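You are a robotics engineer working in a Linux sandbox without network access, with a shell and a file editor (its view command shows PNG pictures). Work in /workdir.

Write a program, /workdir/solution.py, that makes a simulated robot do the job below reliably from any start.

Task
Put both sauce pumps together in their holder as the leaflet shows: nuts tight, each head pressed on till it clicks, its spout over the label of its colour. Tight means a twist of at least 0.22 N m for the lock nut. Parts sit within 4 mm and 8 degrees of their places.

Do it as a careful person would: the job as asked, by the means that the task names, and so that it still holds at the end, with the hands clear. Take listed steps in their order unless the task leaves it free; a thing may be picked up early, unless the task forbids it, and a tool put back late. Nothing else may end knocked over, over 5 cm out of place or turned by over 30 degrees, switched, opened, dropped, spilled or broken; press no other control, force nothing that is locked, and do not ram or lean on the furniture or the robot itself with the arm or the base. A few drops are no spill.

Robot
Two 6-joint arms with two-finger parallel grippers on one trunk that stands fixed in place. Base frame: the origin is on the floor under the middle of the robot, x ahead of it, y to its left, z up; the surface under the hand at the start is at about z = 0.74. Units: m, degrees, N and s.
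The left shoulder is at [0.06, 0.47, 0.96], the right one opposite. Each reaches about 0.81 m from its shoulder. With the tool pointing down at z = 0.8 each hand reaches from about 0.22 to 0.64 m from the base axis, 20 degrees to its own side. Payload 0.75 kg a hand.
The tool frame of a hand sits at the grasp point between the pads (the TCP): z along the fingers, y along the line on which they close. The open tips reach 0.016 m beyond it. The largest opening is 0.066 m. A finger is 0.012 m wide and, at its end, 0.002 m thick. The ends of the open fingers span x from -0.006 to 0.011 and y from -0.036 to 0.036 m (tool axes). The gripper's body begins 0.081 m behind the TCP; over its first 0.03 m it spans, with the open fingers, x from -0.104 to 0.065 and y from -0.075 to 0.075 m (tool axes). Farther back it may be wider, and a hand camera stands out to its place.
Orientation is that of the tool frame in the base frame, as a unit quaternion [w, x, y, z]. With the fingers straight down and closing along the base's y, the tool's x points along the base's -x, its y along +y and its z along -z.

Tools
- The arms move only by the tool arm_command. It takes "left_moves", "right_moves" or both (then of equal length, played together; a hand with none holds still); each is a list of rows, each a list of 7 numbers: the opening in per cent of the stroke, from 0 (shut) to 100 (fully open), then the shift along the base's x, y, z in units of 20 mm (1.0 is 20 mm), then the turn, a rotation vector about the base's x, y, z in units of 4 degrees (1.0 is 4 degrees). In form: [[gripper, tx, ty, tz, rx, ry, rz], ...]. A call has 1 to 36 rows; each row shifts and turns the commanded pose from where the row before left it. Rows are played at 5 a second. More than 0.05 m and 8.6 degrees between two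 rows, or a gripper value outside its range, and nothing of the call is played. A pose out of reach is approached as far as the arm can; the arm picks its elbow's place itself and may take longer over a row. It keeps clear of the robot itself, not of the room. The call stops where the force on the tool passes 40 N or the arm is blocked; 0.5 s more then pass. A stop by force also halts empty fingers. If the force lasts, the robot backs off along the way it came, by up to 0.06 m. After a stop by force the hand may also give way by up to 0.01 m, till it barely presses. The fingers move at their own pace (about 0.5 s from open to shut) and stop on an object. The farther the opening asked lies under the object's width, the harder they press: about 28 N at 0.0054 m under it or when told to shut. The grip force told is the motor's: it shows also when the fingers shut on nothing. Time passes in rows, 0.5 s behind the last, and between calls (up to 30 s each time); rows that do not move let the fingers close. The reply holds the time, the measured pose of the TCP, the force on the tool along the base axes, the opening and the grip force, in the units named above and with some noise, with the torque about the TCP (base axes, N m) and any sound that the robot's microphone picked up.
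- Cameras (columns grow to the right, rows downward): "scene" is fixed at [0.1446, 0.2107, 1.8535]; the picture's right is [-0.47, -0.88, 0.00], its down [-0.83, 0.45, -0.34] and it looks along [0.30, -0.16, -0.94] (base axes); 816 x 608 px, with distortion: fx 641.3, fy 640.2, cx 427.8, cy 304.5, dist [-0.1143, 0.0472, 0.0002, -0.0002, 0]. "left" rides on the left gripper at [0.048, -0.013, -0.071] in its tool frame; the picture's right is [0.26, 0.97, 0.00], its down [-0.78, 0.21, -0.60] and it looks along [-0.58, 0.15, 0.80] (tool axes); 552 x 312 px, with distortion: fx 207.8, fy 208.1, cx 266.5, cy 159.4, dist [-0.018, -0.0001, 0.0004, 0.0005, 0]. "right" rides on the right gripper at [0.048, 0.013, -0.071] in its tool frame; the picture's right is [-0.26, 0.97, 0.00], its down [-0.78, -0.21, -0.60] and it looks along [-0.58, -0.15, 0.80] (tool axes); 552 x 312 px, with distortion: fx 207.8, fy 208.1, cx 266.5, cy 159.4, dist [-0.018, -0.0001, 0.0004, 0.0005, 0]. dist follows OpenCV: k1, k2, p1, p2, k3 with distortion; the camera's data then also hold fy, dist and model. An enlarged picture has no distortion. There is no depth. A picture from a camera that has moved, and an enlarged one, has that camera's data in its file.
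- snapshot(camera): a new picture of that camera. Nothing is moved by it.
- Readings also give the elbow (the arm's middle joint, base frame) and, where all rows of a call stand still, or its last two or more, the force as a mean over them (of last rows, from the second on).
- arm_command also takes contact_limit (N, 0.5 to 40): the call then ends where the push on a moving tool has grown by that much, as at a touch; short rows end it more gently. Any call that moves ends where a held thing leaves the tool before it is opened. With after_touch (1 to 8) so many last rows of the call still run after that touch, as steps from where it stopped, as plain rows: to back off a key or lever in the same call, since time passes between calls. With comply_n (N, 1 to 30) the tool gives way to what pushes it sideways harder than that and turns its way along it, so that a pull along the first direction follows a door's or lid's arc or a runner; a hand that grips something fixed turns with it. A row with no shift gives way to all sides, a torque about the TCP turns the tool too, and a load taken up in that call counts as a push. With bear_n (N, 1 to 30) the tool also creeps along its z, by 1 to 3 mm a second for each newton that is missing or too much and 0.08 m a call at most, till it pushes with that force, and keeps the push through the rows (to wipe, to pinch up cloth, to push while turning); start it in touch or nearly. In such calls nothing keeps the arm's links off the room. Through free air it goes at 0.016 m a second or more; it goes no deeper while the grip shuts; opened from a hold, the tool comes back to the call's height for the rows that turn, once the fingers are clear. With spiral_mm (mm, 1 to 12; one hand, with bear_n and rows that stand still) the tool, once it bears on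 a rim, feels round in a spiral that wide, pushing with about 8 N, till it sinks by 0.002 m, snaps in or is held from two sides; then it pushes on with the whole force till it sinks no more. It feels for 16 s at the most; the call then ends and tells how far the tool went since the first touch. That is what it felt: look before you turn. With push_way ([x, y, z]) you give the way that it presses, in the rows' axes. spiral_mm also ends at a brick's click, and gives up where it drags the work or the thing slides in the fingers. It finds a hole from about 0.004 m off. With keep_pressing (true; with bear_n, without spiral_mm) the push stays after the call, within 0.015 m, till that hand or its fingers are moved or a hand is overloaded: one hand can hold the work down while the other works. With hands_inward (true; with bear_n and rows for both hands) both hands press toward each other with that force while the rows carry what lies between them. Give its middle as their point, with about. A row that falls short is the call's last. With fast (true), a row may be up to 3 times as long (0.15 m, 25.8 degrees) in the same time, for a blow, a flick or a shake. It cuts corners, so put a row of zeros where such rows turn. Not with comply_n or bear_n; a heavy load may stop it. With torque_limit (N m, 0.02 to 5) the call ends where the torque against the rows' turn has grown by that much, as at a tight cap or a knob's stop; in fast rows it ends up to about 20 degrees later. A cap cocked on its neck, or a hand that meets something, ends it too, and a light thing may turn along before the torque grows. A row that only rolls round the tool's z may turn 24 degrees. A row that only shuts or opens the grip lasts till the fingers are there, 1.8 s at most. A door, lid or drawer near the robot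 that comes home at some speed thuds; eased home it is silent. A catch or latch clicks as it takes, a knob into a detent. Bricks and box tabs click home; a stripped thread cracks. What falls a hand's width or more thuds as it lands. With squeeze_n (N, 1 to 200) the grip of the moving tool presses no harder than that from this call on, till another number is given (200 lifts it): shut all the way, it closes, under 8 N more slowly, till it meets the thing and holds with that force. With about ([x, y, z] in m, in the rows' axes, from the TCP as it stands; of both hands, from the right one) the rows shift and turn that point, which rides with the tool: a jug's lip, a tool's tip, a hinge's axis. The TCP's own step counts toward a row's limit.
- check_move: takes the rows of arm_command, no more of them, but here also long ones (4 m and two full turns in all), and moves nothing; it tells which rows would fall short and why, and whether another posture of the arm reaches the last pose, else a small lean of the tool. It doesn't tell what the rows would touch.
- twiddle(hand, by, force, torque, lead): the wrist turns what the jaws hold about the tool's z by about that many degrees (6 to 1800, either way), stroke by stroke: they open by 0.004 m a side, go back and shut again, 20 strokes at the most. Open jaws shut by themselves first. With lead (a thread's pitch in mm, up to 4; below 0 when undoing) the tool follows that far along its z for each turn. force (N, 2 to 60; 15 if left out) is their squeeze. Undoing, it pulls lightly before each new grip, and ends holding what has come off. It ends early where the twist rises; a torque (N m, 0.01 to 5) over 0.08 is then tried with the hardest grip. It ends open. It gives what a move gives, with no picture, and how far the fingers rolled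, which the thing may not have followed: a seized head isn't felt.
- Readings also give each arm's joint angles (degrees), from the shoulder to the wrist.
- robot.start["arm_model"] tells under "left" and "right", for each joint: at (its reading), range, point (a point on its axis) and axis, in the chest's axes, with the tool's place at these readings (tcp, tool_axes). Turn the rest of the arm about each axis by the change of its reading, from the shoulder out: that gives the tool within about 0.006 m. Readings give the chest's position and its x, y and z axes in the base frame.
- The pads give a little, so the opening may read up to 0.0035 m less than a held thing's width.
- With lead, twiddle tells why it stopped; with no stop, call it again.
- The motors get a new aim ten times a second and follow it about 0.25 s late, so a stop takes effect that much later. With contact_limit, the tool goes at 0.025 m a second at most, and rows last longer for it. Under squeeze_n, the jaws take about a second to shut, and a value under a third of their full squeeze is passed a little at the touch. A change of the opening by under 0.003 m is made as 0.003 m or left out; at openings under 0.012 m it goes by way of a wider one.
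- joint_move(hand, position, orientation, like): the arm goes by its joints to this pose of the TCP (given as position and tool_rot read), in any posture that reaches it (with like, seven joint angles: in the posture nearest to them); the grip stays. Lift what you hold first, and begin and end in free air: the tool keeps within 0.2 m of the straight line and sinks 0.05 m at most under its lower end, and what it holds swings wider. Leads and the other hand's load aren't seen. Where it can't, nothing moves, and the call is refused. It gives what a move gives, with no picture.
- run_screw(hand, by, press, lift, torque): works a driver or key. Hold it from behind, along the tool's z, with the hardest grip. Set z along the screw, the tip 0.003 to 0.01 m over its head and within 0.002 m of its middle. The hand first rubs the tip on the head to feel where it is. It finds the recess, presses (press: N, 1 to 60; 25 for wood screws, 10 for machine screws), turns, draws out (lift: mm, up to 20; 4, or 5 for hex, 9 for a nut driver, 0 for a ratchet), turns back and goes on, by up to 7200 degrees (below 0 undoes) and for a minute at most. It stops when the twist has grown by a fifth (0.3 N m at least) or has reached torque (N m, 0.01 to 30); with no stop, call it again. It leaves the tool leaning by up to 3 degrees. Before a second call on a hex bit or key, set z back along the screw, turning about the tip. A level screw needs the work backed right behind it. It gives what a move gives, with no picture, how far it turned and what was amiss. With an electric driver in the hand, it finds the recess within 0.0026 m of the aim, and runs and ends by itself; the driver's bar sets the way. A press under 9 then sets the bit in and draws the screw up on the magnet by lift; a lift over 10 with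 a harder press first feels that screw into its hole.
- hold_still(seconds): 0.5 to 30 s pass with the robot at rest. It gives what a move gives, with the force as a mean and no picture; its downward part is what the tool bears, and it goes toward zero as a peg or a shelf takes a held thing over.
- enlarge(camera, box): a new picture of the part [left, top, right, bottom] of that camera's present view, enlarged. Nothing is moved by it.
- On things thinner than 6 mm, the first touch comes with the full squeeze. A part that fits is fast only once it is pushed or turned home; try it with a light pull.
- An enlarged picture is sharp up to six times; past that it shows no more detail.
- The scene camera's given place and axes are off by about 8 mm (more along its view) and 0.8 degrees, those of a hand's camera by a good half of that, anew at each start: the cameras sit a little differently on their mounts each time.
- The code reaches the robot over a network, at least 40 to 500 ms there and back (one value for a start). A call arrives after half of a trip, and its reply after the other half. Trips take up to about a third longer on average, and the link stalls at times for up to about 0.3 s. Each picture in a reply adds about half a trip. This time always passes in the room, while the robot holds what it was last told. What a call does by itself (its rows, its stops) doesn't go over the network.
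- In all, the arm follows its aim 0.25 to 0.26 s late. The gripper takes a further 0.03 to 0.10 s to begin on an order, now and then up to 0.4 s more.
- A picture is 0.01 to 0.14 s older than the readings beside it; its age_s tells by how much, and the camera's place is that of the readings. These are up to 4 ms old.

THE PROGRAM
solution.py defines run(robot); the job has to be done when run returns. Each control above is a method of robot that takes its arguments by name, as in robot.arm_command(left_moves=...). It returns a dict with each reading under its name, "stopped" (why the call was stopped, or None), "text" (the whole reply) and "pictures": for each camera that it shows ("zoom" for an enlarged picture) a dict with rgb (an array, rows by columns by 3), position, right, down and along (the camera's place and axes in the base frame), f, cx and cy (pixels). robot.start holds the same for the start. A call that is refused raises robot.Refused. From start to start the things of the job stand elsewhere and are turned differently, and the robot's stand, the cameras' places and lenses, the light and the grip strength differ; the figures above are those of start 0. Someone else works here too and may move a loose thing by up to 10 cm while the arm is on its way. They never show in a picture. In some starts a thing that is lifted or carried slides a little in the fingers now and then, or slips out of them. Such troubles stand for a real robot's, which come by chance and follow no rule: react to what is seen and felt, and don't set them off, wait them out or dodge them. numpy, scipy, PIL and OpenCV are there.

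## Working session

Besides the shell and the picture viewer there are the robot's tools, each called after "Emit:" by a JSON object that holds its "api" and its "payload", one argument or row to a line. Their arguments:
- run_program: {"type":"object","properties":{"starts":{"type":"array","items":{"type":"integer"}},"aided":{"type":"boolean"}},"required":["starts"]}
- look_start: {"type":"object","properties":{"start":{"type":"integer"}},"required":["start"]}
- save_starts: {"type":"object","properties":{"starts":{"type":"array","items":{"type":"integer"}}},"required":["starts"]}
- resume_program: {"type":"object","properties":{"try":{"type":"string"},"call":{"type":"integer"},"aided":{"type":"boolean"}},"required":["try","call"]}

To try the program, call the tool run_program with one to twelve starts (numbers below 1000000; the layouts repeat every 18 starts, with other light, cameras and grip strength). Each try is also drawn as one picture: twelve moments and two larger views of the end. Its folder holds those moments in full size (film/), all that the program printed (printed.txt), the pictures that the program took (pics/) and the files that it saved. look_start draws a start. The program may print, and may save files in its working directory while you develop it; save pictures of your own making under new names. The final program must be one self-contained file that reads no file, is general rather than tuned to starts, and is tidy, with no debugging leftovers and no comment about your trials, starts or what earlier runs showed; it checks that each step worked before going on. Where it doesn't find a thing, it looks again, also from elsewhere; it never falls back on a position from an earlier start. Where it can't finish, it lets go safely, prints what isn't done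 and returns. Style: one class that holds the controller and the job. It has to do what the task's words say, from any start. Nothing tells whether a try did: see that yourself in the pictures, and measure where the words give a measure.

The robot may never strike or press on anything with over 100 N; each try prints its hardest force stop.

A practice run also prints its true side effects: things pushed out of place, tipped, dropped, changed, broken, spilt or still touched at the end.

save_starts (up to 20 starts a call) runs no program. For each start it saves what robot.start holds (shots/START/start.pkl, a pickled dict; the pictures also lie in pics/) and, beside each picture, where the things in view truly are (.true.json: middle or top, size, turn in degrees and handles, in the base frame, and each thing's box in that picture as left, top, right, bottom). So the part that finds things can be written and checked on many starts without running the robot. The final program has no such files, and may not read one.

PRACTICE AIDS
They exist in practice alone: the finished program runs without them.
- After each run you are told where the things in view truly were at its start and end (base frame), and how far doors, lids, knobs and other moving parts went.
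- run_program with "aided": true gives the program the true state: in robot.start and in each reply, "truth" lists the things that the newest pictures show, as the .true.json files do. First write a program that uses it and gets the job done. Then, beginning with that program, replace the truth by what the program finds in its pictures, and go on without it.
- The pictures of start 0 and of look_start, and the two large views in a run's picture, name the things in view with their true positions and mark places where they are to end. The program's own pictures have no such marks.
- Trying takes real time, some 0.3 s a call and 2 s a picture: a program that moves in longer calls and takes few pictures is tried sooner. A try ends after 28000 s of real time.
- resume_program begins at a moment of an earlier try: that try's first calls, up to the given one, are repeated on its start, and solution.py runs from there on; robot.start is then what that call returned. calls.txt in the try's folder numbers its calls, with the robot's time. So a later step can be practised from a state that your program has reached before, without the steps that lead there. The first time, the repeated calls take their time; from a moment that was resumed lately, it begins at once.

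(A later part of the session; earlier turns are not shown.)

```bash
cd /workdir; sed -n 205,365p src/e2_job.py
```

```text
                G = part.T @ hold
                cost += max(self.strain(arm, G), self.strain(arm, raised(G, .04))) + min(attempt, 2) * .4 * chance.random()
                if cost < 20:
                    near = min(self.room(arm, raised(G, up), way.gape, others) for up in (0, .03))
                    cost += (max(.015 - near, 0) / .005) ** 2
                    cost += self.placing(arm, part.kind, pump, hold, known)[0] if part.kind != 'ball' else 8 * lean(-hold)
                    options += [(cost, (part, hold))] * bool(near > .002 and cost < 100)
        if not options:
            raise RuntimeError(f'the {parts[0].kind} is out of reach')
        log('  hold cost %.1f tilt %.0f' % (min(o[0] for o in options), 180 - lean(best(options)[1]) / DEG))
        return best(options)

    def over_seat(self, part, pump):
        return norm(gap(self.where(part), self.seat(part.kind, pump))[:2]) < .02

    def confirm(self, arm, part, close=False):
        """See that the part still stands where the hand is going."""
        memory = self.remember()
        seen = self.look(arm, [part])[0]
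        colour = tinted([self.view], part.shape.spots, part.T)[0]
        log('      colour %.2f' % colour)
        if not (seen or colour > .5 if close else seen and colour > .25):
            self.recall(memory)
            part.lost = True
            raise RuntimeError(f'the {part.kind} is not where it was')

    def find_coils(self, arm, spring):
        """From near by a spring shows its wire. Find where that begins."""
        view, options = self.photograph(arm, widened(self.points_of(spring), .012)), []
        for phase in np.arange(16) * np.pi / 8:
            spring.shape = spring_model(phase)
            result = self.measure(view, spring)
            options.append((-result.merit if result else 0, phase))
        log('      coils', np.array([o[0] for o in options]))
        spring.phase = best(options)
        spring.shape = spring_model(spring.phase)

    def pick(self, arm, part, hold, pump):
        way = WAYS[part.kind]

        def goal(height=0.):
            return raised(part.T @ hold, height)
        arm.opening = way.gape
        self.travel(arm, self.within_reach(arm, goal(.04)))
        self.loosen(part, (.002, 0, 0, 2 * DEG))
        if part.kind == 'spring':
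            self.find_coils(arm, part)
        self.confirm(arm, part)
        self.glide(arm, goal(.02), goal(.008))
        self.confirm(arm, part, close=True)
        higher = 0.
        for _ in range(4):
            self.settle_at(arm, lambda: goal(higher), way.grasp, 2 * way.grasp)
            self.set_grip(arm, 0, squeeze_n=way.squeeze)
            log('  shut', arm.width, self.reply[arm.name + '_finger_force'], gap(self.tool(arm), goal()) * S)
            on_its_cup = part.kind == 'ball' and arm.width > way.widths[1]
            if not on_its_cup:
                break
            higher = gap(self.tool(arm), goal())[2] + .0016
            self.set_grip(arm, way.gape)
        if not way.widths[0] < arm.width < way.widths[1]:
            raise RuntimeError(f'the fingers missed the {part.kind}')
        arm.load, arm.taken_at = part, self.tool(arm)
        self.suppose(part, part.T, (.0015, .001, 2 * DEG, 2 * DEG), arm)
        if part.kind == 'spring':
            part.shape = spring_model(part.phase, held=True)
            self.loosen(part, (.0015, 0, 2 * DEG, 0))
        self.lift_clear(arm, pump)
        self.look(arm, [part])
        if part.kind == 'ball':
            middle, known = apply(part.T, UP * .008), {}
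            frames = [pose(middle, aimed(middle, 0, tilt * DEG)[:3, :3].T) @ pose(UP * -.008) for tilt in (25, 30, 35, 40)]
            part.T = best((self.placing(arm, 'ball', pump, inv(T), known)[0] - 3 * lean(T), T) for T in frames)
            self.loosen(part, (.001, .001, 0, 0), 0.)

    def lift_clear(self, arm, pump):
        """Lift the held part straight off its stand, or out of the pump."""
        part = arm.load
        depth = gap(self.seat(part.kind, pump), self.where(part))[2]
        self.rise(arm, max(depth + .018, .005) if self.over_seat(part, pump) else .035, pace=.015)

    # ------------------------------------------------------------ setting it in

    def member(self, name, pump):
        return self.holder if name == 'holder' else pump.parts[name]

    def seat(self, kind, pump, height=0.):
        """The upright pose of a part at that height over the place where it meets its guide."""
        way = WAYS[kind]
        T = self.where(self.member(way.guide, pump)) @ pose((pump.x * (kind == 'jar'), 0, 0))
        top = .1 if way.guide == 'plunger' else way.mouth
        return pose(apply(T, UP * (top + min(height, 0))) + UP * (way.mouth - top + max(height, 0)), yaw=bearing(T[:, 0]))

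    def look_at_joint(self, arm, part, pump, slack=None):
        """Fit the part together with what it goes on. Tells whether its guide was seen, and whether it was."""
        guide, kind = self.member(WAYS[part.kind].guide, pump), part.kind
        below = [pump.parts.get('nut', pump.parts['barrel'])] if guide.kind == 'plunger' else [self.holder] * (kind == 'cover')
        below = [thing for thing in below if thing is not part]
        rim = spots('', .06 if kind in ('jar', 'cover') else .024, -.07 if guide.kind == 'plunger' and below else -.025)[0][1]
        points = np.r_[self.points_of(part), apply(self.seat(kind, pump), rim)]
        points = points[points[:, 2] >= points[-1, 2] - .001 - .07 * (kind in ('nut', 'collar'))]
        if part.on is arm:
            return self.look(arm, [part, *below, guide], points)[::-1][::len(below) + 1]
        return self.look(arm, [*below, guide, part], points, slack)[-2:]

    def bring(self, arm, part, pump, attempt):
        """Carry the held part over its seat. Gives the tool pose as a function of its height over it."""
        yaw = self.placing(arm, part.kind, pump, inv(part.T), {})[1]

        def goal(height):
            return self.seat(part.kind, pump, height) @ pose(yaw=yaw) @ inv(part.T)
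        aside = (0, 0, 30 * DEG, -30 * DEG)[attempt % 4]
        self.watch(self.other(arm), self.seat(part.kind, pump, .01)[:3, 3], facing(goal(0)) + aside)
        self.travel(arm, self.within_reach(arm, goal(.018)))
        return goal

    def line_up(self, arm, part, pump, goal):
        way = WAYS[part.kind]
        self.jostle(pump)
        for _ in range(3):
            self.loosen(part, (.0005, .0007, .5 * DEG, .5 * DEG))
            known = goal(0)
            guide_seen, part_seen = np.any([self.look_at_joint(eye, part, pump) for eye in (arm, self.other(arm))], 0)
            if not guide_seen:
                self.rise(arm, .03)
                self.check_holder(self.other(arm))
            if not (guide_seen and part_seen):
                raise RuntimeError(f'the {part.kind} or the {way.guide} under it could not be seen')
            change = gap(goal(0) @ part.T, known @ part.T)
            self.settle_at(arm, lambda: goal(.005), way.fit, .0025, part.T)
            log('  off', gap(self.tool(arm) @ part.T, goal(.005) @ part.T) * S, 'change', change * S)
            if norm(change[:3]) < 2.5 * way.fit:
                break

    def offset(self, part, pump):
        """How far the part is aside of its way into the pump, and how deep it is in."""
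        T = self.where(part)
        depth = gap(self.seat(part.kind, pump), T)[2]
        return norm(gap(self.seat(part.kind, pump, -depth), T)[:2]), depth

    def enter(self, arm, part, pump, goal):
        """Lower the part in stages, so that it is never pressed hard on a rim."""
        way, soft = WAYS[part.kind], part.kind == 'spring'
        stages = sorted({min(depth, way.travel) for depth in ((.005, .014, 1) if soft else (.009, .025, 1))} - {0})
        for depth in stages:
            if depth == stages[0]:
                self.rise(arm, self.offset(part, pump)[1] - depth, pace=.015, trust=0)
            else:
                self.glide(arm, goal(-depth), pace=.015, trust=0)
            if depth < .02:
                self.loosen(part, (.0007, .001, 1 * DEG, .5 * DEG))
                self.look_at_joint(self.other(arm), part, pump)
            elif self.offset(part, pump)[1] < depth - .006:
                arm.lag = arm.lag / 2
                self.glide(arm, goal(-depth), pace=.015, trust=0)
            aside, reached = self.offset(part, pump)
            log('  enter %.0f' % (1000 * depth), gap(self.where(part), self.seat(part.kind, pump)) * S, self.reply[arm.name + '_force'])
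            least = max(depth - .012, -.001 if 'head' in part.kind else .001 if soft else .002)
            if reached < least or soft and depth < .02 and aside > .0028:
                raise RuntimeError(f'the {part.kind} caught on the {way.guide}')
```

```bash
cd /workdir; cat src/d_ctl.py
```

```text
# ---------------------------------------------------------------- how each part is handled

def way(guide, mouth, release, bed, rest, height, depth, gape, widths, play, tilts=(25, 20, 30, 35, 40),
        squeeze=200, grasp=.0012, fit=.001):
    """A part meets its guide at the height mouth, is let go at release and ends at rest on its bed.

    It is gripped at its own height, depth beyond the TCP, and then parts the fingers by widths.
    Once in place it has some play: across, up, in tilt and in spin."""
    return Record(guide=guide, mouth=mouth, travel=mouth - release, bed=bed, rest=rest, height=height, depth=depth,
                  gape=gape, widths=widths, play=np.array(play) * [.001, .001, DEG, DEG], tilts=np.array(tilts) * DEG,
                  squeeze=squeeze, grasp=grasp, fit=fit)


HEAD = way('plunger', .1, .092, 'plunger', .0905, .019, .012, .056, (.031, .041), (.6, 1.5, 2.5, 4), (30, 25, 35, 40), fit=.0007)
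WAYS = {
    'jar': way('holder', .095, .012, 'holder', .012, .102, .004, .02, (.0008, .006), (1.1, .2, .15, 1.2),
               (20, 10, 30, 40, 50), grasp=.0015, fit=.0015),
    'cover': way('jar', .11, .099, 'jar', .101, .023, .01, .06, (.036, .044), (.8, .2, .15, 1)),
    'barrel': way('cover', .031, -.08, 'cover', -.0855, .1215, .008, .056, (.036, .043), (.5, .3, .2, 0),
                  (25, 20, 30, 35, 40, 45)),
    'ball': way('barrel', .126, .126, 'barrel', .003, .008, .0155, .03, (.011, .0175), (.5, .5, 0, 0), (0, 10, 20),
                squeeze=10, grasp=.0006, fit=.0015),
    'spring': way('barrel', .126, .098, 'barrel', .028, .05, .008, .04, (.018, .027), (.5, .5, .3, 0),
                  squeeze=6, grasp=.0008, fit=.0007),
    'plunger': way('barrel', .126, .09, 'barrel', .088, .06, .006, .026, (.006, .012), (.3, 1, 1, 0)),
    'nut': way('plunger', .079, .022, 'cover', .0295, .016, .01, .066, (.046, .054), (.5, .7, .4, 0), fit=.0007),
    'collar': way('plunger', .1, .048, 'plunger', .043, .009, .0145, .04, (.017, .024), (.4, .7, .7, 0),
                  grasp=.0008, fit=.0007),
    'red head': HEAD,
    'yellow head': HEAD,
}
STEPS = ('jar', 'cover', 'barrel', 'ball', 'spring', 'plunger', 'nut', 'collar', 'head')
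SEARCH_ORDER = ('jar', 'cover', 'barrel', 'nut', 'ball', 'collar', 'red head', 'yellow head', 'plunger', 'spring')
PITCH, NUT_SEAT, TWIST = .003, .0205, .34
PRESSES = (4, 8, 12, 15, 18, 21, 24, 26.5, 29, 31, 33, 35)
SPOUT_WAY, SPOUT_ASIDE = -np.pi / 2, 45 * DEG
HOLDER_MIDDLE, FOOT_RADIUS, TRUNK = (0, -.014, 0), .14, .145
DRAGGING_FORCE, PUSHING_FORCE = 10, 14
SIDES = ((0., (-.122, 0, .045), .035), (np.pi / 2, (0, -.0615, .045), .08),
         (np.pi, (.122, 0, .045), .035), (-np.pi / 2, (0, .0615, .045), .08))
WALLS = ([((x, y, .088), np.pi / 2) for x in (-.1145, 0, .1145) for y in (-.025, 0, .025)]
         + [((x, y, .088), 0.) for x in (-.08, -.06, -.04, .04, .06, .08) for y in (-.054, .054)])

# How far a thing may unexpectedly have moved: across, up, in tilt and in spin.
SLIDE = (.003, .005, 4 * DEG, 3 * DEG)
STILL = (.0005, .0005, 1 * DEG, .5 * DEG)
NUDGE = (.002, .0005, .3 * DEG, 2 * DEG)
STUCK = (.002, .006, 2.5 * DEG, 3 * DEG)

REACH = .598
STRAY = np.square([.0015] * 3 + [.3 * DEG] * 3)
SAGGING = [1, 2, 4]
FINEST_STEP = np.array([.015, .03, .05, .08, .06, .15]) * DEG
PAD = np.array([.002, 0, 0])
WORKTOP = (.22, .72, -.62, .62)
SURVEY = ((.24, .47, 1.03, 0, 0), (.25, .27, 1.03, -15, 0), (.27, .16, 1.02, 60, 5), (.36, .10, 1.02, 55, 18),
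          (.40, .16, 1.03, 25, 12), (.44, .30, 1.01, 20, 28), (.42, .38, 1.03, -5, 10), (.36, .22, 1.02, -65, 5))
SURVEY_SHIFTS = (0., .03, -.03)


# ---------------------------------------------------------------- the controller and the job

class PumpFitter:
    """Sees, moves and does the job. A step that goes wrong raises RuntimeError and is tried again."""

    def __init__(self, robot):
        self.robot = robot
        self.doubt = np.zeros((0, 0))
        self.things, self.pumps, self.done, self.sounds, self.trays = [], [], [], '', None
        self.arms = self.left, self.right = self.new_arm('left', 1), self.new_arm('right', -1)
        self.read(robot.start)

    # ------------------------------------------------------------ what is known, and how well

    def new_slot(self, sigmas):
        first = len(self.doubt)
        self.doubt = block_diag(self.doubt, np.diag(np.square(sigmas)))
        return np.arange(first, len(self.doubt))

    def new_arm(self, name, side):
        start = self.robot.start
        given, picture = start['arm_model'][name], start['pictures'][name]
        chest = pose(start['chest position'], Rotation.from_matrix(np.array(start['chest axes']).T).as_matrix())
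        tool = chest @ pose(given['tcp'], Rotation.from_matrix(np.array(given['tool_axes']).T).as_matrix())
        rest, mount = np.array(given['at'])[JOINTS] * DEG, inv(tool) @ camera_pose(picture)
        return Record(kind='arm', name=name, side=side, tool=tool, rest=rest, q=rest, lens=picture, given_mount=mount,
                      points=apply(chest, np.array(given['point'])[JOINTS]),
                      axes=unit(np.array(given['axis'])[JOINTS] @ chest[:3, :3].T),
                      offsets=np.zeros(6), offset_slot=self.new_slot([2.2 * DEG] * 6),
                      sag=np.zeros(6), sag_slot=self.new_slot([.2 * DEG] * 3),
                      mount=mount, mount_slot=self.new_slot([.003, .003, .008] + [.5 * DEG] * 3),
                      stray=np.eye(4), stray_slot=self.new_slot(np.sqrt(STRAY)),
                      lag=np.zeros(6), width=.066, opening=.066, load=None, taken_at=None)

    def new_thing(self, kind, shape=None):
        """A thing's pose T is taken in the frame of what it is on: an arm, another thing or None for the base."""
        thing = Record(kind=kind, shape=shape or MODELS[kind], T=np.eye(4), on=None, slot=self.new_slot([0] * 6),
                       lost=True, home=None)
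        self.things.append(thing)
        return thing

    def reset(self, slot, variances, keep=0.):
        self.doubt[slot] *= keep
        self.doubt[:, slot] *= keep
        self.doubt[slot, slot] += variances

    def suppose(self, thing, T, slack, on=None):
        """Take the thing to be at T, give or take slack, whatever was known of it."""
        thing.T, thing.on, thing.lost = inv(self.where(on)) @ T, on, False
        self.loosen(thing, slack, 0.)

    def loosen(self, thing, slack, keep=1.):
        across, up, tilt, spin = slack
        self.reset(thing.slot, np.square([across, across, up, tilt, tilt, spin * bool(thing.shape.period)]), keep)

    def jostle(self, pump, keep=.6):
        """The holder may have been nudged, and the parts in it may have moved within their play."""
        self.loosen(self.holder, (.0007, .0001, .03 * DEG, .3 * DEG))
        for part in pump.parts.values():
            if part.home is not None:
                if 'head' in part.kind:
                    part.home = pose(part.home[:3, 3], yaw=bearing(part.T[:, 0]))
                part.T = between(part.home, part.T, keep)
                self.loosen(part, np.sqrt(1 - keep ** 2) * WAYS[part.kind].play, keep)

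    def forget_stray(self, arm, keep=0.):
        """The part of an arm's error that no constant explains fades as its posture changes."""
        arm.stray = small(keep * gap(arm.stray, np.eye(4)))
        self.reset(arm.stray_slot, (1 - keep ** 2) * STRAY, keep)

    def remember(self):
        return self.doubt.copy(), [(item, dict(vars(item))) for item in (*self.arms, *self.things)]

    def recall(self, memory):
        self.doubt = memory[0].copy()
        for item, state in memory[1]:
            vars(item).update(state)

    def correct(self, change):
        for arm in self.arms:
            arm.offsets = arm.offsets + change[arm.offset_slot]
            arm.sag = arm.sag + change[arm.sag_slot] @ np.eye(6)[SAGGING]
            arm.mount = arm.mount @ small(change[arm.mount_slot])
            arm.stray = arm.stray @ small(change[arm.stray_slot])
        for thing in self.things:
            thing.T = thing.T @ small(change[thing.slot])

    def bias(self, arm, q):
        return arm.offsets + arm.sag * loads(arm, q)

    def tool(self, arm, q=None):
        """Where the tool truly is."""
        q = arm.q if q is None else q
        return chain(arm, q + self.bias(arm, q))[0] @ arm.stray

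    def where(self, item):
        if item is None:
            return np.eye(4)
        return self.tool(item) if item.kind == 'arm' else self.where(item.on) @ item.T

    def tool_sway(self, arm, q, pivot):
        """How the tool's pose, taken about pivot, depends on all the unknowns."""
        T, points, axes = chain(arm, q + self.bias(arm, q))
        J = np.zeros((6, len(self.doubt)))
        J[:, arm.offset_slot] = jacobian(points, axes, pivot)
        J[:, arm.sag_slot] = (J[:, arm.offset_slot] * loads(arm, q))[:, SAGGING]
        J[:, arm.stray_slot] = lever(T, pivot)
        return J

    def seen_sway(self, view, thing, pivot):
        """The same for a thing's pose as the view shows it."""
        J = -self.tool_sway(view.arm, view.q, pivot)
        J[:, view.arm.mount_slot] = -lever(view.T, pivot)
        while thing is not None and thing.kind != 'arm':
            J[:, thing.slot] = lever(self.where(thing), pivot)
            thing = thing.on
        return J if thing is None else J + self.tool_sway(thing, thing.q, pivot)

    # ------------------------------------------------------------ seeing

    def other(self, arm):
        return self.left if arm is self.right else self.right

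    def photograph(self, arm, points=None, finest=.00018):
        """A picture by the arm's camera, enlarged round the points if there are any."""
        lens = arm.lens
        size = np.array(lens['rgb'].shape[1::-1], float)
        low, high = np.zeros(2), size
        if points is not None:
            c = apply(inv(self.tool(arm) @ arm.mount), points)
            slope = np.clip(c[:, :2] / np.maximum(c[:, 2:], .01), -1.4, 1.4)
            uv = lens['f'] * slope * (1 + lens['dist'][0] * norm(slope)[:, None] ** 2) + [lens['cx'], lens['cy']]
            share = max((np.ptp(uv, axis=0) / size).max(), finest * lens['f'] / max(np.median(c[:, 2]), .01), 1 / 6)
            half = size * min(share, 1) / 2
            middle = np.clip((uv.min(0) + uv.max(0)) / 2, half, size - half)
            low, high = middle - half, middle + half
        reply = self.robot.enlarge(camera=arm.name, box=[int(round(v)) for v in (*low, *high)])
        view = new_view(reply['pictures']['zoom'])
        self.moved(arm, solve(arm, view.T @ inv(arm.given_mount), arm.q))
        view.arm, view.q = arm, arm.q
        self.place_view(view)
        for hand in self.arms:
            for corners in finger_hulls(hand.width):
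                blank_out(view, apply(self.tool(hand), corners), .0006 if hand is arm else .002)
        return view

    def place_view(self, view):
        view.T = self.tool(view.arm, view.q) @ view.arm.mount
        return view

    def bodies(self, but=()):
        return [(thing.shape, self.where(thing)) for thing in self.things
                if not thing.lost and all(thing is not other for other in but)]

    def measure(self, view, thing):
        """Fit the thing in the view, within what is known of both."""
        T, eye = self.where(thing), self.place_view(view).T[:3, 3]
        floor = thing.shape.sunk - 1e-6 if thing.on is None else -1.
        P, _ = edges(thing.shape, T, eye, floor=floor)
        if not len(P):
            return None
        others = [(shape, F) for shape, F in self.bodies([thing]) if in_the_way(shape, F, P, eye)]
        P = P[unhidden(P, eye, others)]
        if len(P) < 12:
            return None
        pivot, size, rough = P.mean(0), norm(P - P.mean(0)).max() + .001, thing.shape.rough
        J, ray = self.seen_sway(view, thing, pivot), pivot - eye
        blur = block_diag(np.outer(ray, ray) * (.004 + .7 * rough / size) ** 2 + np.eye(3) * rough ** 2,
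                          np.eye(3) * (rough / size + .001) ** 2)
        before = J @ self.doubt @ J.T + blur
        view = softened(view) if thing.shape.wiry else view
        result = fit(view, lambda M: edges(thing.shape, M @ T, eye, others, floor), pivot, before)
        if result is None or result.count < 12 or result.surprise > 5:
            return None
        result.support /= thing.shape.plain
        result.J, result.before, result.merit = J, before, result.support - .006 * result.surprise ** 2
        return result

    def sight(self, view, thing, loose=None, slack=None):
        """Fit the thing in the view and learn from a good fit. Gives the share of its edges that show.

        Where the fit is doubtful, try also whether the thing loose has moved by as much as slack."""
        result = self.measure(view, thing)
        if loose is not None and (result is None or result.merit < .88):
            known = self.doubt.copy()
            self.loosen(loose, slack)
            if thing.on is not view.arm:
                self.reset(view.arm.stray_slot, 2 * STRAY, 1.)
            moved = self.measure(view, thing)
            if moved and moved.count >= 20 and moved.merit > max(result.merit + .05 if result else 0, SEEN):
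                log('      moved', thing.kind, result and (round(float(result.support), 2), round(float(result.surprise), 1)))
                result = moved
            else:
                self.doubt = known
        self.last_fit = result
        if result is None:
            return 0.
        if result.support >= SEEN:
            gain = np.linalg.solve(result.before, result.J @ self.doubt).T
            self.correct(gain @ result.step)
            self.doubt -= gain @ (result.before - result.spread) @ gain.T
        return result.support

    def look(self, arm, things, points=None, slack=None):
        """Take a picture of the things and fit them. Gives for each the share of it seen, or 0 if too little.

        With slack, the last of them may be that far from where it is thought to be."""
        if points is None:
            points = np.concatenate([self.points_of(thing) for thing in things])
        view = self.view = self.photograph(arm, widened(points, .012))
        seen = []
        for thing in things:
            if slack is not None and thing is things[-1]:
                doubt = thing, slack
            elif thing.on is not None and thing.on.kind == 'arm':
                doubt = thing, SLIDE if thing.on is arm or thing.kind == 'spring' else STILL
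            else:
                doubt = thing if thing.on is None else self.holder, NUDGE
            before = self.where(thing)  # log
            support = self.sight(view, thing, *doubt)
            seen.append(support * (support >= SEEN))
            log_look(self, arm, thing, before)
        save(self, view)
        return seen

    def points_of(self, thing):
        return apply(self.where(thing), shape_points(thing.shape))

    def find_mount(self, arm):
        """Learn where the camera sits from the outline of its own fingers."""
        fingers = self.new_thing('fingers', fingers_model(arm.width))
        fingers.on = arm
        for points in (None, self.points_of(fingers)):
            view = self.photograph(arm, points)
            view.blind = bordered(0 * view.blind)
            level = np.percentile(view.image.max(2), 75)
            view.image = np.minimum(view.image, .5 * level) * 200 / level
            self.sight(view, fingers)
        self.things.pop()

    # ------------------------------------------------------------ moving

    def moved(self, arm, q):
        self.forget_stray(arm, np.exp(-norm((q - arm.q)[:5]) / (50 * DEG)))
        arm.lag, arm.q = arm.lag - (q - arm.q), q

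    def read(self, reply):
        """Take in a reply. Position, orientation and joint angles are each rounded, so use all three."""
        weights = np.r_[[1 / .00005] * 3, [1 / (.035 * DEG)] * 9]
        for arm in self.arms:
            w, *xyz = reply[arm.name + '_tool_rot']
            T = pose(reply[arm.name + '_position'], Rotation.from_quat([*xyz, w]).as_matrix())
            q = np.array(reply[arm.name + '_joint angles'])[JOINTS] * DEG
            F, points, axes = chain(arm, q)
            J = np.r_[jacobian(points, axes, F[:3, 3]), np.eye(6)] * weights[:, None]
            self.moved(arm, q + np.linalg.lstsq(J, np.r_[gap(T, F), np.zeros(6)] * weights, rcond=None)[0])
            arm.width = reply[arm.name + '_grip_width']
        lines = reply.get('text', '').splitlines()
        self.stop = reply.get('stopped') or ' '.join(text for text in lines if 'would meet' in text)
        self.twist = {arm.name: reply[arm.name + '_wrist_torque'][2] for arm in self.arms}
        self.sounds += ' '.join(text for text in lines if text.startswith('heard'))
        log_reply(self, reply)

    def joints_for(self, arm, G, q):
        """The readings at which the tool is truly at G."""
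        true = solve(arm, G @ inv(arm.stray), q + self.bias(arm, q))
        return true - self.bias(arm, true - self.bias(arm, q))

    def play(self, arm, aims, rest=1, **options):
        """Lead the arm's command through the joint angles aims."""
        rows, last = [], command(arm, arm.q + arm.lag)
        grip = float(np.clip(arm.opening / .066 * 100, 0, 100))
        for q in aims:
            T = command(arm, q)
            step, last = gap(T, last), T
            n = int(max(norm(step[:3]) / .048, norm(step[3:]) / (8.3 * DEG))) + 1
            rows += [[grip, *(step[:3] / .02 / n).tolist(), *(step[3:] / (4 * DEG) / n).tolist()]] * n
        rows += [[grip, 0, 0, 0, 0, 0, 0]] * rest
        if len(aims):
            arm.lag = aims[-1] - arm.q
        for first in range(0, len(rows), 36):
            self.read(self.robot.arm_command(**{arm.name + '_moves': rows[first:first + 36]}, **options))
            if self.stop:
                arm.lag = np.zeros(6)
                break
        part = arm.load
        if part is not None and arm.width < WAYS[part.kind].widths[0]:
            part.T, part.on, part.lost, arm.load = self.where(part), None, True, None
            raise RuntimeError(f'the {part.kind} slipped out of the fingers')

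    def path_to(self, arm, goal, q, pace, least=4):
        """Joint angles along the straight way from q to the true tool pose goal, easing in and out."""
        T, path = self.tool(arm, q), [q]
        miss = gap(goal, T)
        for s in eased(max(least, int(1.5 * max(norm(miss[:3]), norm(miss[3:]) * .3) / pace) + 1)):
            path.append(self.joints_for(arm, between(T, goal, s), path[-1]))
        return path[1:]

    def follow(self, arm, path, trust=1., resume=2, **options):
        """Take the joints along the path, going on where a held thing has only slid in the fingers.

        A joint moves only when its command leads it by its friction band, so the command is given
        that lead on the way and loses it at the end. What the joints then fall short by is put
        down to the lead, as far as trust says; it has to be 0 where something may be touched."""
        path = np.array([arm.q, *path])
        path = np.where(abs(path - arm.q).max(0) > FINEST_STEP, path, arm.q)
        aims, lead = [], arm.lag
        for before, q in zip(path, path[1:]):
            sense = np.sign(q - before) * (abs(q - before) > 1e-6)
            new = np.where(sense != 0, sense * friction(arm, q), lead)
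            if norm(new - lead) > DEG and norm(q - before) < 2 * DEG:
                aims.append(before + new)
            lead = new
            aims.append(q + lead)
        self.play(arm, aims + [q + lead, q + lead, q], rest=0, **options)
        arm.lag = arm.lag * (1 - trust * (abs(path - path[0]).max(0) > 0))
        if 'left the tool' in self.stop and resume:
            self.play(arm, [], rest=2)
            self.follow(arm, path[norm(path - arm.q).argmin():], trust, resume - 1, **options)

    def glide(self, arm, *goals, pace=.04, **options):
        """Go straight from one true tool pose to the next."""
        path = [arm.q]
        for goal in goals:
            path += self.path_to(arm, goal, path[-1], pace)
        self.follow(arm, path[1:], **options)

    def approach(self, arm, G, height=.005, **options):
        """Come down to G with each joint from the same side as ever, so that its errors repeat."""
        q = self.joints_for(arm, G, arm.q)
        high = self.joints_for(arm, raised(G, height), q)
        sense = np.where(abs(q - high) > 10 * DEG * height, np.sign(q - high), 1)
        back = high - sense * .3 * DEG
        high = np.where(sense * (q - high) < 0, q, high)
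        path = [arm.q + (back - arm.q) * s for s in (.3, .8, 1)] + [back + (high - back) * s for s in (.5, 1)]
        self.follow(arm, path + [high + (q - high) * s for s in (.35, .7, .9, 1)], **options)

    def settle_at(self, arm, goal, across, up, tip=np.eye(4)):
        """Bring the tool to goal() till its point tip is off by less than so much across and up."""
        for tries in range(7):
            miss = gap(goal() @ tip, self.tool(arm) @ tip)
            if max(norm(miss[:2]) / across, abs(miss[2]) / up, norm(miss[3:]) / DEG) < 1 + .15 * max(tries - 3, 0):
                break
            self.approach(arm, goal(), trust=max(.8 - .2 * tries, .4))
            if self.stop:
                raise RuntimeError(f'the {arm.name} hand met something')

    def bear(self, arm, q, force, point):
        """Command the soft joints so far beyond q that the tool, held there, pushes at point with force."""
        _, points, axes = chain(arm, q + self.bias(arm, q))
        first, last = arm.q + arm.lag, q + force @ jacobian(points, axes, point)[:3] / STIFFNESS
        self.play(arm, [first + (last - first) * s for s in eased(4 + int(norm(last - first) / (3 * DEG)))], rest=2)

    def set_grip(self, arm, opening, **options):
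        """Open or shut the fingers and wait till they rest."""
        arm.opening = opening
        self.play(arm, [], rest=3 + 3 * (options.get('squeeze_n', 200) < 200), **options)
        for _ in range(4 * (opening == 0)):
            before = arm.width
            self.play(arm, [])
            if abs(arm.width - before) < .0004:
                break

    # ------------------------------------------------------------ ways through the room

    def radial(self, arm, point):
        return bearing(point - arm.points[1])

    def room(self, arm, G, width=None, bodies=None):
        """How near the hand at G, with what it holds, comes to anything."""
        points = [hand_points(round(arm.opening if width is None else width, 3))]
        if arm.load is not None:
            points.append(apply(arm.load.T, shape_points(arm.load.shape)))
        return clearance(apply(G, np.concatenate(points)), self.bodies([arm.load]) if bodies is None else bodies)

    def strain(self, arm, G):
        """A cost that grows as G nears the end of the arm's reach, or twists or straightens its wrist."""
        far, bend = stretch(arm, G), wrist_bend(arm, G)
        twist = wrap(facing(G) - self.radial(arm, G[:3, 3]))
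        return ((max(far - .56, .25 - far, 0) / .03) ** 2 + 100 * (far > REACH)
                + (twist / (60 * DEG)) ** 2 + (twist / (85 * DEG)) ** 8
                + (max(.08 - bend[0], 0) / .04) ** 2 + (max(.32 - norm(bend), 0) / .08) ** 2)

    def within_reach(self, arm, G):
        out = apply(G, [0, 0, -.2]) - arm.points[1]
        return pose(-unit(out * [1, 1, 0]) * 1.1 * max(norm(out) - REACH, 0)) @ G

    def travel(self, arm, G):
        """Go to G, over whatever is in the way."""
        F, bodies = self.tool(arm), self.bodies([arm.load])
        n = 2 + int(norm(gap(G, F) * [1, 1, 1, .2, .2, .2]) / .02)
        wanted = [(s, min(.025, .02 * n * min(s, 1 - s))) for s in np.arange(1, n) / n]
        ends = [F, G]
        for z in np.arange(min(F[2, 3], G[2, 3]), 1.13, .015):
            ends = [self.within_reach(arm, raised(T, max(z - T[2, 3], 0))) for T in (F, G)]
            if all(self.room(arm, between(*ends, s), bodies=bodies) > least for s, least in wanted):
                break
        self.glide(arm, *[T for T, near in zip(ends, (F, G)) if norm(gap(T, near)) > .002], G)
        if self.stop:
            raise RuntimeError(f'the {arm.name} arm was stopped on its way')

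    def rise(self, arm, height, **options):
        self.glide(arm, self.within_reach(arm, raised(self.tool(arm), height)), **options)

    def park(self, arm):
        G = aimed((.33, .40 * arm.side, 1.04), 0, 10 * DEG)
        if norm(gap(G, self.tool(arm))[:3]) > .03:
            self.travel(arm, G)

    def watch(self, arm, point, across, slopes=(15, 25, 35), distance=.3):
        """Have the arm's camera look at point, as nearly at right angles to the bearing across as may be."""
        bodies, options = self.bodies([self.other(arm).load]), []
        for yaw in self.radial(arm, point) + np.arange(-50, 51, 10) * DEG:
            for slope in np.array(slopes) * DEG:
                eye = point + distance * (UP * np.sin(slope) - heading(yaw) * np.cos(slope))
                G = aimed(eye, yaw, 55 * DEG - slope) @ pose(-arm.mount[:3, 3])
                ray = point + UP * .005 + np.outer(np.linspace(.15, .6, 10), eye - point)
                cost = self.strain(arm, G) + 4 * np.cos(yaw - across) ** 2 + slope
                cost += max(.03 - clearance(ray, bodies), 0) / .01 + 100 * (self.room(arm, G, .066, bodies) < .025)
                options.append((cost, G))
        G = best(options)
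        if norm(gap(G, self.tool(arm)) * [1, 1, 1, .2, .2, .2]) > .02:
            arm.opening = .066
            self.travel(arm, G)
```

```bash
cd /workdir; cat src/e_job.py src/c_vision.py src/f_run.py src/x.py
```

```text
    # ------------------------------------------------------------ finding the things

    def survey(self, arms, shift=0.):
        """Pictures of the worktop from many places, all of them shifted by so much."""
        views = []
        for arm in arms:
            self.park(self.other(arm))
            for x, y, z, yaw, tilt in SURVEY:
                self.travel(arm, aimed((x + shift, (y + shift) * arm.side, z), -(yaw * DEG + 5 * shift) * arm.side, tilt * DEG))
                views.append(self.photograph(arm))
            self.park(arm)
        return views

    def study(self, views, thing):
        """Fit the thing in pictures taken earlier. Gives its supports in those that show it."""
        supports = []
        for view in views:
            if shows(view, project(self.place_view(view), self.points_of(thing))).mean() > .25:
                self.forget_stray(view.arm)
                supports.append(self.sight(view, thing))
                self.forget_stray(view.arm)
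        return np.array(supports)

    def find_holder(self, views):
        holder, area = self.holder, (.32, .58, -.11, .15) if self.holder.home is None else (.29, .68, -.2, .19)
        holder.lost = True
        central = sorted(views, key=lambda view: -shows(view, project(view, spots('', .1, .8, 24)[0][1] + (.45, .03, 0))).sum())
        guesses = [(merit, T, view) for view in central[:4] for merit, T in scan([self.place_view(view)], holder.shape, area, TABLE)[:1]]
        before, options = self.remember(), []
        for _, T, first in sorted(guesses, key=lambda guess: -guess[0]):
            order = sorted(views, key=lambda view: (view.arm is not first.arm, norm(view.q - first.q)))
            for yaw in (0, np.pi):
                self.recall(before)
                self.suppose(holder, T @ pose(yaw=yaw), (.02, .0005, .001, 5 * DEG))
                supports = self.study(order, holder)
                front = matched([self.place_view(view) for view in views], DRIP_TRAY, holder.T, others=self.bodies(), unseen=.4)
                log('holder', supports, front, holder.T[:3, 3] * 1000, bearing(holder.T[:, 0]) / DEG)
                if (supports >= SEEN).sum() >= 2:
                    options.append((-supports.mean() - .7 * front[0], self.remember()))
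            if any(cost < -1.15 for cost, _ in options):
                break
        self.recall(best(options) if options else before)

    def find_parts(self, kind, views, area):
        """Look through the views for the lost parts of that kind."""
        lost = [part for part in self.parts[kind] if part.lost]
        shape, outside = MODELS[kind], shape_points(MODELS[kind])
        guesses = scan([self.place_view(view) for view in views], shape, area, TRAY - .001, self.bodies()) if lost else []
        for part in lost:
            part.shape = shape
            before, options = self.remember(), []
            free = [T for _, T in guesses if clearance(apply(T, outside), self.bodies()) > -.004
                    and clearance(apply(T, (outside + outside.mean(0)) / 2), self.bodies()) > .002]
            for T in free[:5]:
                self.recall(before)
                sure = on_tray(views, shape, T)
                self.suppose(part, raised(T, .001 if sure else -.002), (.004, .0004 if sure else .0025, .2 * DEG, 5 * DEG))
                supports = self.study(sorted(views, key=lambda view: norm(view.T[:3, 3] - T[:3, 3])), part)
                colour = tinted([self.place_view(view) for view in views], shape.spots, part.T)[0]
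                score = np.sort(supports)[-4:].sum() / np.clip(len(supports), 2, 4) * min(1, colour / .5)
                log(kind, supports, 'colour %.2f score %.2f' % (colour, score), part.T[:3, 3] * 1000, sure)
                if score > SEEN:
                    options.append((-score - .15 * sure, self.remember()))
                if score > .75 and sure:
                    break
            self.recall(best(options) if options else before)

    def read_labels(self, views):
        """Tell the pumps by their labels. Where these don't show they are as in the leaflet: red on the left."""
        fronts = [view for view in views if apply(inv(self.holder.T), self.place_view(view).T[:3, 3])[1] < -.1]
        redness = {x: tinted(fronts, [('red', P)], self.holder.T)[0] - tinted(fronts, [('yellow', P)], self.holder.T)[0]
                   for x, P in LABELS.items()}
        log('labels', redness)
        red = .06 if redness[.06] > redness[-.06] + .2 else -.06
        self.pumps = [Record(x=x, colour='red' if x == red else 'yellow', parts={}) for x in LABELS]

    def find_trays(self, views):
        """Note points on the blue trays round the holder."""
        steps = np.arange(-.3, .3, .006)
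        grid = np.stack(np.meshgrid(steps, steps, [.006]), -1).reshape(-1, 3) + self.holder.T[:3, 3]
        self.trays = grid[tinted([self.place_view(view) for view in views], spots('blue', 0, 0, 1), np.eye(4), grid) > .35]

    def find_all(self):
        for arm in self.arms:
            self.park(arm)
        for arm in self.arms:
            self.find_mount(arm)
        self.holder = self.new_thing('holder')
        self.parts = {kind: [self.new_thing(kind) for _ in range(1 if 'head' in kind else 2)] for kind in SEARCH_ORDER}
        for shift in SURVEY_SHIFTS:
            views = self.survey(self.arms, shift)
            if self.holder.lost:
                self.find_holder(views)
            for kind in SEARCH_ORDER:
                arm = self.arm_for(kind)
                area = (.26, .65, *sorted((.1 * arm.side, .57 * arm.side)))
                self.find_parts(kind, [view for view in views if view.arm is arm], WORKTOP if shift else area)
            missing = sorted({thing.kind for thing in self.things if thing.lost})
            if not missing:
                self.holder.home = self.holder.T
                self.read_labels(views)
                self.find_trays(views)
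                return
        raise RuntimeError('not found: ' + ', '.join(missing))

    def find_again(self, part):
        """Look for a lost part, first round its last place. Tells whether it was found."""
        x, y = part.T[:2, 3]
        near = (x - .13, x + .13, y - .13, y + .13)
        for arms, shift, area in (([self.left if y > 0 else self.right], 0., near), (self.arms, SURVEY_SHIFTS[1], WORKTOP)):
            if part.lost:
                self.find_parts(part.kind, self.survey(arms, shift), area)
        return not part.lost

    def check_holder(self, arm):
        """Have the arm see that the holder is where it is thought to be, or else find it again."""
        self.park(self.other(arm))
        self.watch(arm, self.holder.T[:3, 3] + UP * .1, self.radial(arm, self.holder.T[:3, 3]) + np.pi / 2)
        if self.look(arm, [self.holder], slack=(.008, .0005, .1 * DEG, 4 * DEG))[0] > .8:
            return
        for shift in SURVEY_SHIFTS:
            self.find_holder(self.survey([arm], shift))
            if not self.holder.lost:
                return
        raise RuntimeError('the holder was not found again')
# ---------------------------------------------------------------- pictures
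# A view holds an undistorted picture, its lens, its camera's pose T and the pixels behind fingers.

def camera_pose(picture):
    axes = np.array([picture[key] for key in ('right', 'down', 'along')]).T
    return pose(picture['position'], Rotation.from_matrix(axes).as_matrix())


def new_view(picture):
    rgb = np.ascontiguousarray(picture['rgb'], np.uint8)
    return Record(rgb=rgb, image=rgb.astype(np.float32), size=np.array(rgb.shape[1::-1]), f=picture['f'],
                  centre=np.array([picture['cx'], picture['cy']]) - .5, T=camera_pose(picture),
                  blind=bordered(np.zeros(rgb.shape[:2], np.uint8)), maps={})


def bordered(blind):
    return np.pad(blind[2:-2, 2:-2], 2, constant_values=1)


def project(view, P):
    c = (P - view.T[:3, 3]) @ view.T[:3, :3]
    return view.centre + view.f * c[..., :2] / np.maximum(c[..., 2:], 1e-4)


def pixels(view, uv):
    """Rows and columns of the pixels uv. What lies outside the picture falls on its blind border."""
    return tuple(np.clip(uv[..., i] + .5, 0, view.size[i] - 1).astype(int) for i in (1, 0))


def shows(view, uv):
    return view.blind[pixels(view, uv)] == 0


def across(view, P, D):
    """Directions in the picture at right angles to the edges."""
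    d = unit(project(view, P + 1e-4 * D) - project(view, P))
    return np.stack([d[..., 1], -d[..., 0]], -1)


def blank_out(view, corners, margin):
    """Mark the outline of a convex body as blind."""
    depth = apply(inv(view.T), corners)[:, 2]
    if depth.min() > .003:
        hull = cv2.convexHull(np.clip(project(view, corners), -2e4, 2e4).astype(np.int32))
        cv2.fillConvexPoly(view.blind, hull, 1)
        cv2.polylines(view.blind, [hull], True, 1, 3 + int(2 * margin * view.f / depth.max()))


def colour_map(view, name):
    """How well each pixel has the named colour, from 0 to 255."""
    if name not in view.maps:
        hue, rich, bright = cv2.split(cv2.cvtColor(view.image / 255, cv2.COLOR_RGB2HSV))
        dark = bright < .42 * np.percentile(bright[view.blind == 0], 70)
        bands = {'red': (-20, 11, .55), 'orange': (9, 32, .62), 'yellow': (33, 62, .6), 'green': (85, 170, .35),
                 'blue': (-170, -125, .3)}
        masks = {key: ((hue - low) % 360 < high - low) & (rich > least) & (bright > .12)
                 for key, (low, high, least) in bands.items()}
        masks['pale'] = ~np.any(list(masks.values()), 0) & ~dark
        masks['black'] = dark
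        view.maps.update({key: cv2.GaussianBlur(255 * mask.astype(np.uint8), (0, 0), 1) for key, mask in masks.items()})
    return view.maps[name]


def softened(view):
    """The view blurred till the wires of a distant spring run together."""
    return Record(**{**vars(view), 'image': cv2.GaussianBlur(view.image, (0, 0), 1.3), 'maps': {}})


def edge_maps(view, blur):
    """For each of 12 directions, how near each pixel is to an edge across that direction."""
    if blur not in view.maps:
        smooth = cv2.GaussianBlur(view.image, (0, 0), 1.)
        gx, gy = cv2.Sobel(smooth, -1, 1, 0) / 8, cv2.Sobel(smooth, -1, 0, 1) / 8
        xx, xy, yy = (gx * gx).sum(2), (gx * gy).sum(2), (gy * gy).sum(2)
        angle, size = .5 * np.arctan2(2 * xy, xx - yy), np.sqrt(xx + yy)
        x, y = np.meshgrid(*[np.arange(n, dtype=np.float32) for n in view.size])
        c, s = np.cos(angle), np.sin(angle)
        crest = (size >= cv2.remap(size, x + c, y + s, 1)) & (size >= cv2.remap(size, x - c, y - s, 1))
        crest &= view.blind == 0
        floor = 2.5 * np.percentile(size, 35) + .5
        maps = np.zeros((12, *size.shape), np.uint8)
        for k in range(12):
            along = crest & (np.abs(np.cos(angle - k * np.pi / 12)) > .965)
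            for level in (1, 2.5):
                far = cv2.distanceTransform((~(along & (size > level * floor))).astype(np.uint8), cv2.DIST_L2, 3)
                maps[k] += (127 * np.exp(-.5 * np.minimum(far / blur, 9) ** 2)).astype(np.uint8)
        view.maps[blur] = maps
    return view.maps[blur]


def agreement(view, uv, n, blur):
    """How well edges lie under the pixels uv, across the directions n, and which of these pixels show."""
    k = np.round(np.arctan2(n[..., 1], n[..., 0]) * 12 / np.pi).astype(int) % 12
    at = pixels(view, uv)
    seen = view.blind[at] == 0
    return edge_maps(view, blur)[(k, *at)] * seen / 254, seen


def crossings(view, uv, n, reach):
    """Offsets and weights of the edges met along the directions n through the pixels uv."""
    s = np.arange(-reach - 3, reach + 3.1, .5)
    t = np.stack([-n[:, 1], n[:, 0]], 1)
    profile = 0
    for side in (-1.5, -.5, .5, 1.5):
        at = ((uv + side * t)[:, None] + s[:, None] * n[:, None]).astype(np.float32)
        profile = profile + cv2.remap(view.image, at, None, cv2.INTER_LINEAR, borderMode=cv2.BORDER_REPLICATE) / 4
    x = np.arange(-5, 6)
    kernel = x * np.exp(-.5 * (x / 1.6) ** 2)
    slope = norm(cv2.filter2D(profile, -1, (2 * kernel / (kernel @ x))[None]))
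    a, b, c = slope[:, 4:-6], slope[:, 5:-5], slope[:, 6:-4]
    offset = s[5:-5] + .25 * np.clip((a - c) / np.minimum(a - 2 * b + c, -1e-6), -1, 1)
    floor = min(2.5 * np.percentile(slope, 25) + .5, 5.)
    weight = np.where((b >= a) & (b > c) & (b > floor), np.sqrt(b / (b + 8 * floor)), 0)
    return offset, weight * shows(view, uv[:, None] + s[5:-5, None] * n[:, None])


def flow(view, P, pivot):
    """How the pixels of the points P move with a shift and a turn about pivot."""
    c = apply(inv(view.T), P)
    g = np.concatenate([np.tile(np.eye(2), (len(P), 1, 1)), -c[:, :2, None] / c[:, 2:, None]], 2)
    g = view.f / c[:, 2:, None] * g @ view.T[:3, :3].T
    return np.concatenate([g, np.cross((P - pivot)[:, None], g)], 2)


def settle(view, trace, pivot, spread, step, widths):
    """Draw the edges given by trace(motion) onto those of the picture, beginning at step.

    spread is the covariance of the shift and turn about pivot before this picture."""
    prior = np.linalg.inv(spread)
    for width in widths:
        P, D = trace(about(pivot, step))
        keep = shows(view, project(view, P))
        if keep.sum() < 8:
            return None
        P, D = P[keep], D[keep]
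        n = across(view, P, D)
        J = np.einsum('ni,nij->nj', n, flow(view, P, pivot + step[:3]))
        offset, weight = crossings(view, project(view, P), n, np.ceil(2.5 * width + 1))
        change, trust = np.zeros(6), min(1., 40 / len(J)) / width ** 2
        for _ in range(6):
            miss = offset - (J @ change)[:, None]
            w = weight * np.exp(-.5 * (miss / width) ** 2)
            w /= w.sum(1, keepdims=True) + .12
            H = trust * J.T * w.sum(1) @ J + prior
            change = change + np.linalg.solve(H, trust * J.T @ (w * miss).sum(1) - prior @ (step + change))
        step = step + change
    near = (weight * np.exp(-.5 * (miss / (1.2 * width)) ** 2)).max(1)
    return Record(step=step, spread=np.linalg.inv(H), count=len(J), support=np.minimum(near / .45, 1).mean(),
                  surprise=np.sqrt(step @ prior @ step))


def fit(view, trace, pivot, spread):
    """Try many placings within spread, settle the likeliest few and give the best of them."""
    P, D = trace(np.eye(4))
    keep = shows(view, project(view, P))
    if keep.sum() < 8:
        return None
    thin = slice(None, None, 1 + keep.sum() // 150)
    P, D = P[keep][thin], D[keep][thin]
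    uv, n, J = project(view, P), across(view, P, D), flow(view, P, pivot)
    root, chance = np.linalg.cholesky(spread), np.random.default_rng(0)
    blur = 2. if np.sqrt(((J @ root) ** 2).sum(2).mean()) < 8 else 4.
    draws = np.r_[np.zeros((1, 6)), 1.3 * chance.standard_normal((2500, 6))]
    for scatter in (.35, .12, 0):
        value, seen = agreement(view, uv + np.einsum('nij,kj->kni', J @ root, draws), n, blur)
        merit = (value + .25 * ~seen).mean(1) - .004 * (draws ** 2).sum(1)
        draws = draws[np.argsort(-merit)[:40]]
        if scatter:
            draws = np.r_[draws, np.repeat(draws, 20, 0) + scatter * chance.standard_normal((800, 6))]
    starts = []
    for step in draws @ root.T:
        if len(starts) < 3 and all(norm(J @ (step - other)).mean() > blur for other in starts):
            starts.append(step)
    results = [settle(view, trace, pivot, spread, step, (blur, 1.5, 1., .7)) for step in starts]
    return max(filter(None, results), key=lambda r: r.support - .004 * r.surprise ** 2, default=None)


def scan(views, shape, area, z, others=()):
    """Places and turns in area (x0, x1, y0, y1) where the upright model suits the views, best first."""
    views = [softened(view) for view in views] if shape.wiry else views
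    spacing, blur = (.005, 4.) if shape.big else (.002, 2.)
    yaws = np.arange(0, shape.period, 7.5 * DEG) if shape.period else np.zeros(1)
    side = 26 * spacing
    tile = np.arange(spacing - side, side, 2 * spacing) / 2
    tile = np.stack(np.meshgrid(tile, tile, [0.]), -1).reshape(-1, 3)
    found = np.zeros((0, 5))
    for x in np.arange(area[0], area[1], side) + side / 2:
        for y in np.arange(area[2], area[3], side) + side / 2:
            middle = np.array([x, y, z])
            near = [view for view in views if shows(view, project(view, middle + tile[::45] + UP * .02)).mean() > .3]
            near = sorted(near, key=lambda view: norm(view.T[:3, 3] - middle))[:5]
            shifts = tile[tinted(near, shape.spots[:1], pose(middle), tile) > .45]
            if near and len(shifts):
                merits = np.array([matched(near, shape, T, shifts, others, blur) * tinted(near, shape.spots, T, shifts) ** .5
                                   for T in (pose(middle, yaw=yaw) for yaw in yaws)])
                found = np.r_[found, np.c_[merits.max(0), middle + shifts, yaws[merits.argmax(0)]]]
    best = []
    while len(found) and len(best) < 10:
        merit, *place, yaw = found[found[:, 0].argmax()]
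        best.append((merit, pose(place, yaw=yaw)))
        found = found[norm(found[:, 1:4] - place) > 8 * spacing]
    return best


def tinted(views, spots, T, shifts=np.zeros((1, 3))):
    """For each shift of the model, the share of its spots that have their colour in the views."""
    good, count = np.zeros(len(shifts)) + 1e-9, 0
    for view in views:
        for colour, points in spots:
            uv = project(view, apply(T, points) + shifts[:, None])
            seen = shows(view, uv)
            good, count = good + (colour_map(view, colour)[pixels(view, uv)] * seen).sum(1) / 255, count + seen.sum(1)
    return good / (count + 1) if spots else good + 1


def matched(views, shape, T, shifts=np.zeros((1, 3)), others=(), blur=2., unseen=0.):
    """For each shift of the model, the share of its edges that the views bear out."""
    good, count = np.zeros(len(shifts)), 0
    for view in views:
        P, D = edges(shape, T, view.T[:3, 3], others, shape.sunk - 1e-6)
        thin = slice(None, None, 1 + len(P) // 80)
        P, D = P[thin], D[thin]
        if len(P):
            value, seen = agreement(view, project(view, P + shifts[:, None]), across(view, P, D), blur)
            good, count = good + value.sum(1) / len(P), count + seen.mean(1)
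    return (good + .3 * unseen) / (count + .3)


def on_tray(views, shape, T):
    """Whether the model at T plainly stands on a tray: the trays are blue."""
    return tinted(views, spots('blue', .058 if shape.big else .037, 0, 16), T)[0] > .45


def run(robot):
    PumpFitter(robot).work()
def run(robot):
    job = begin(robot, None)
    try:
        job.work()
    except Exception:
        log(traceback.format_exc())
    mark(job, 'end')
```

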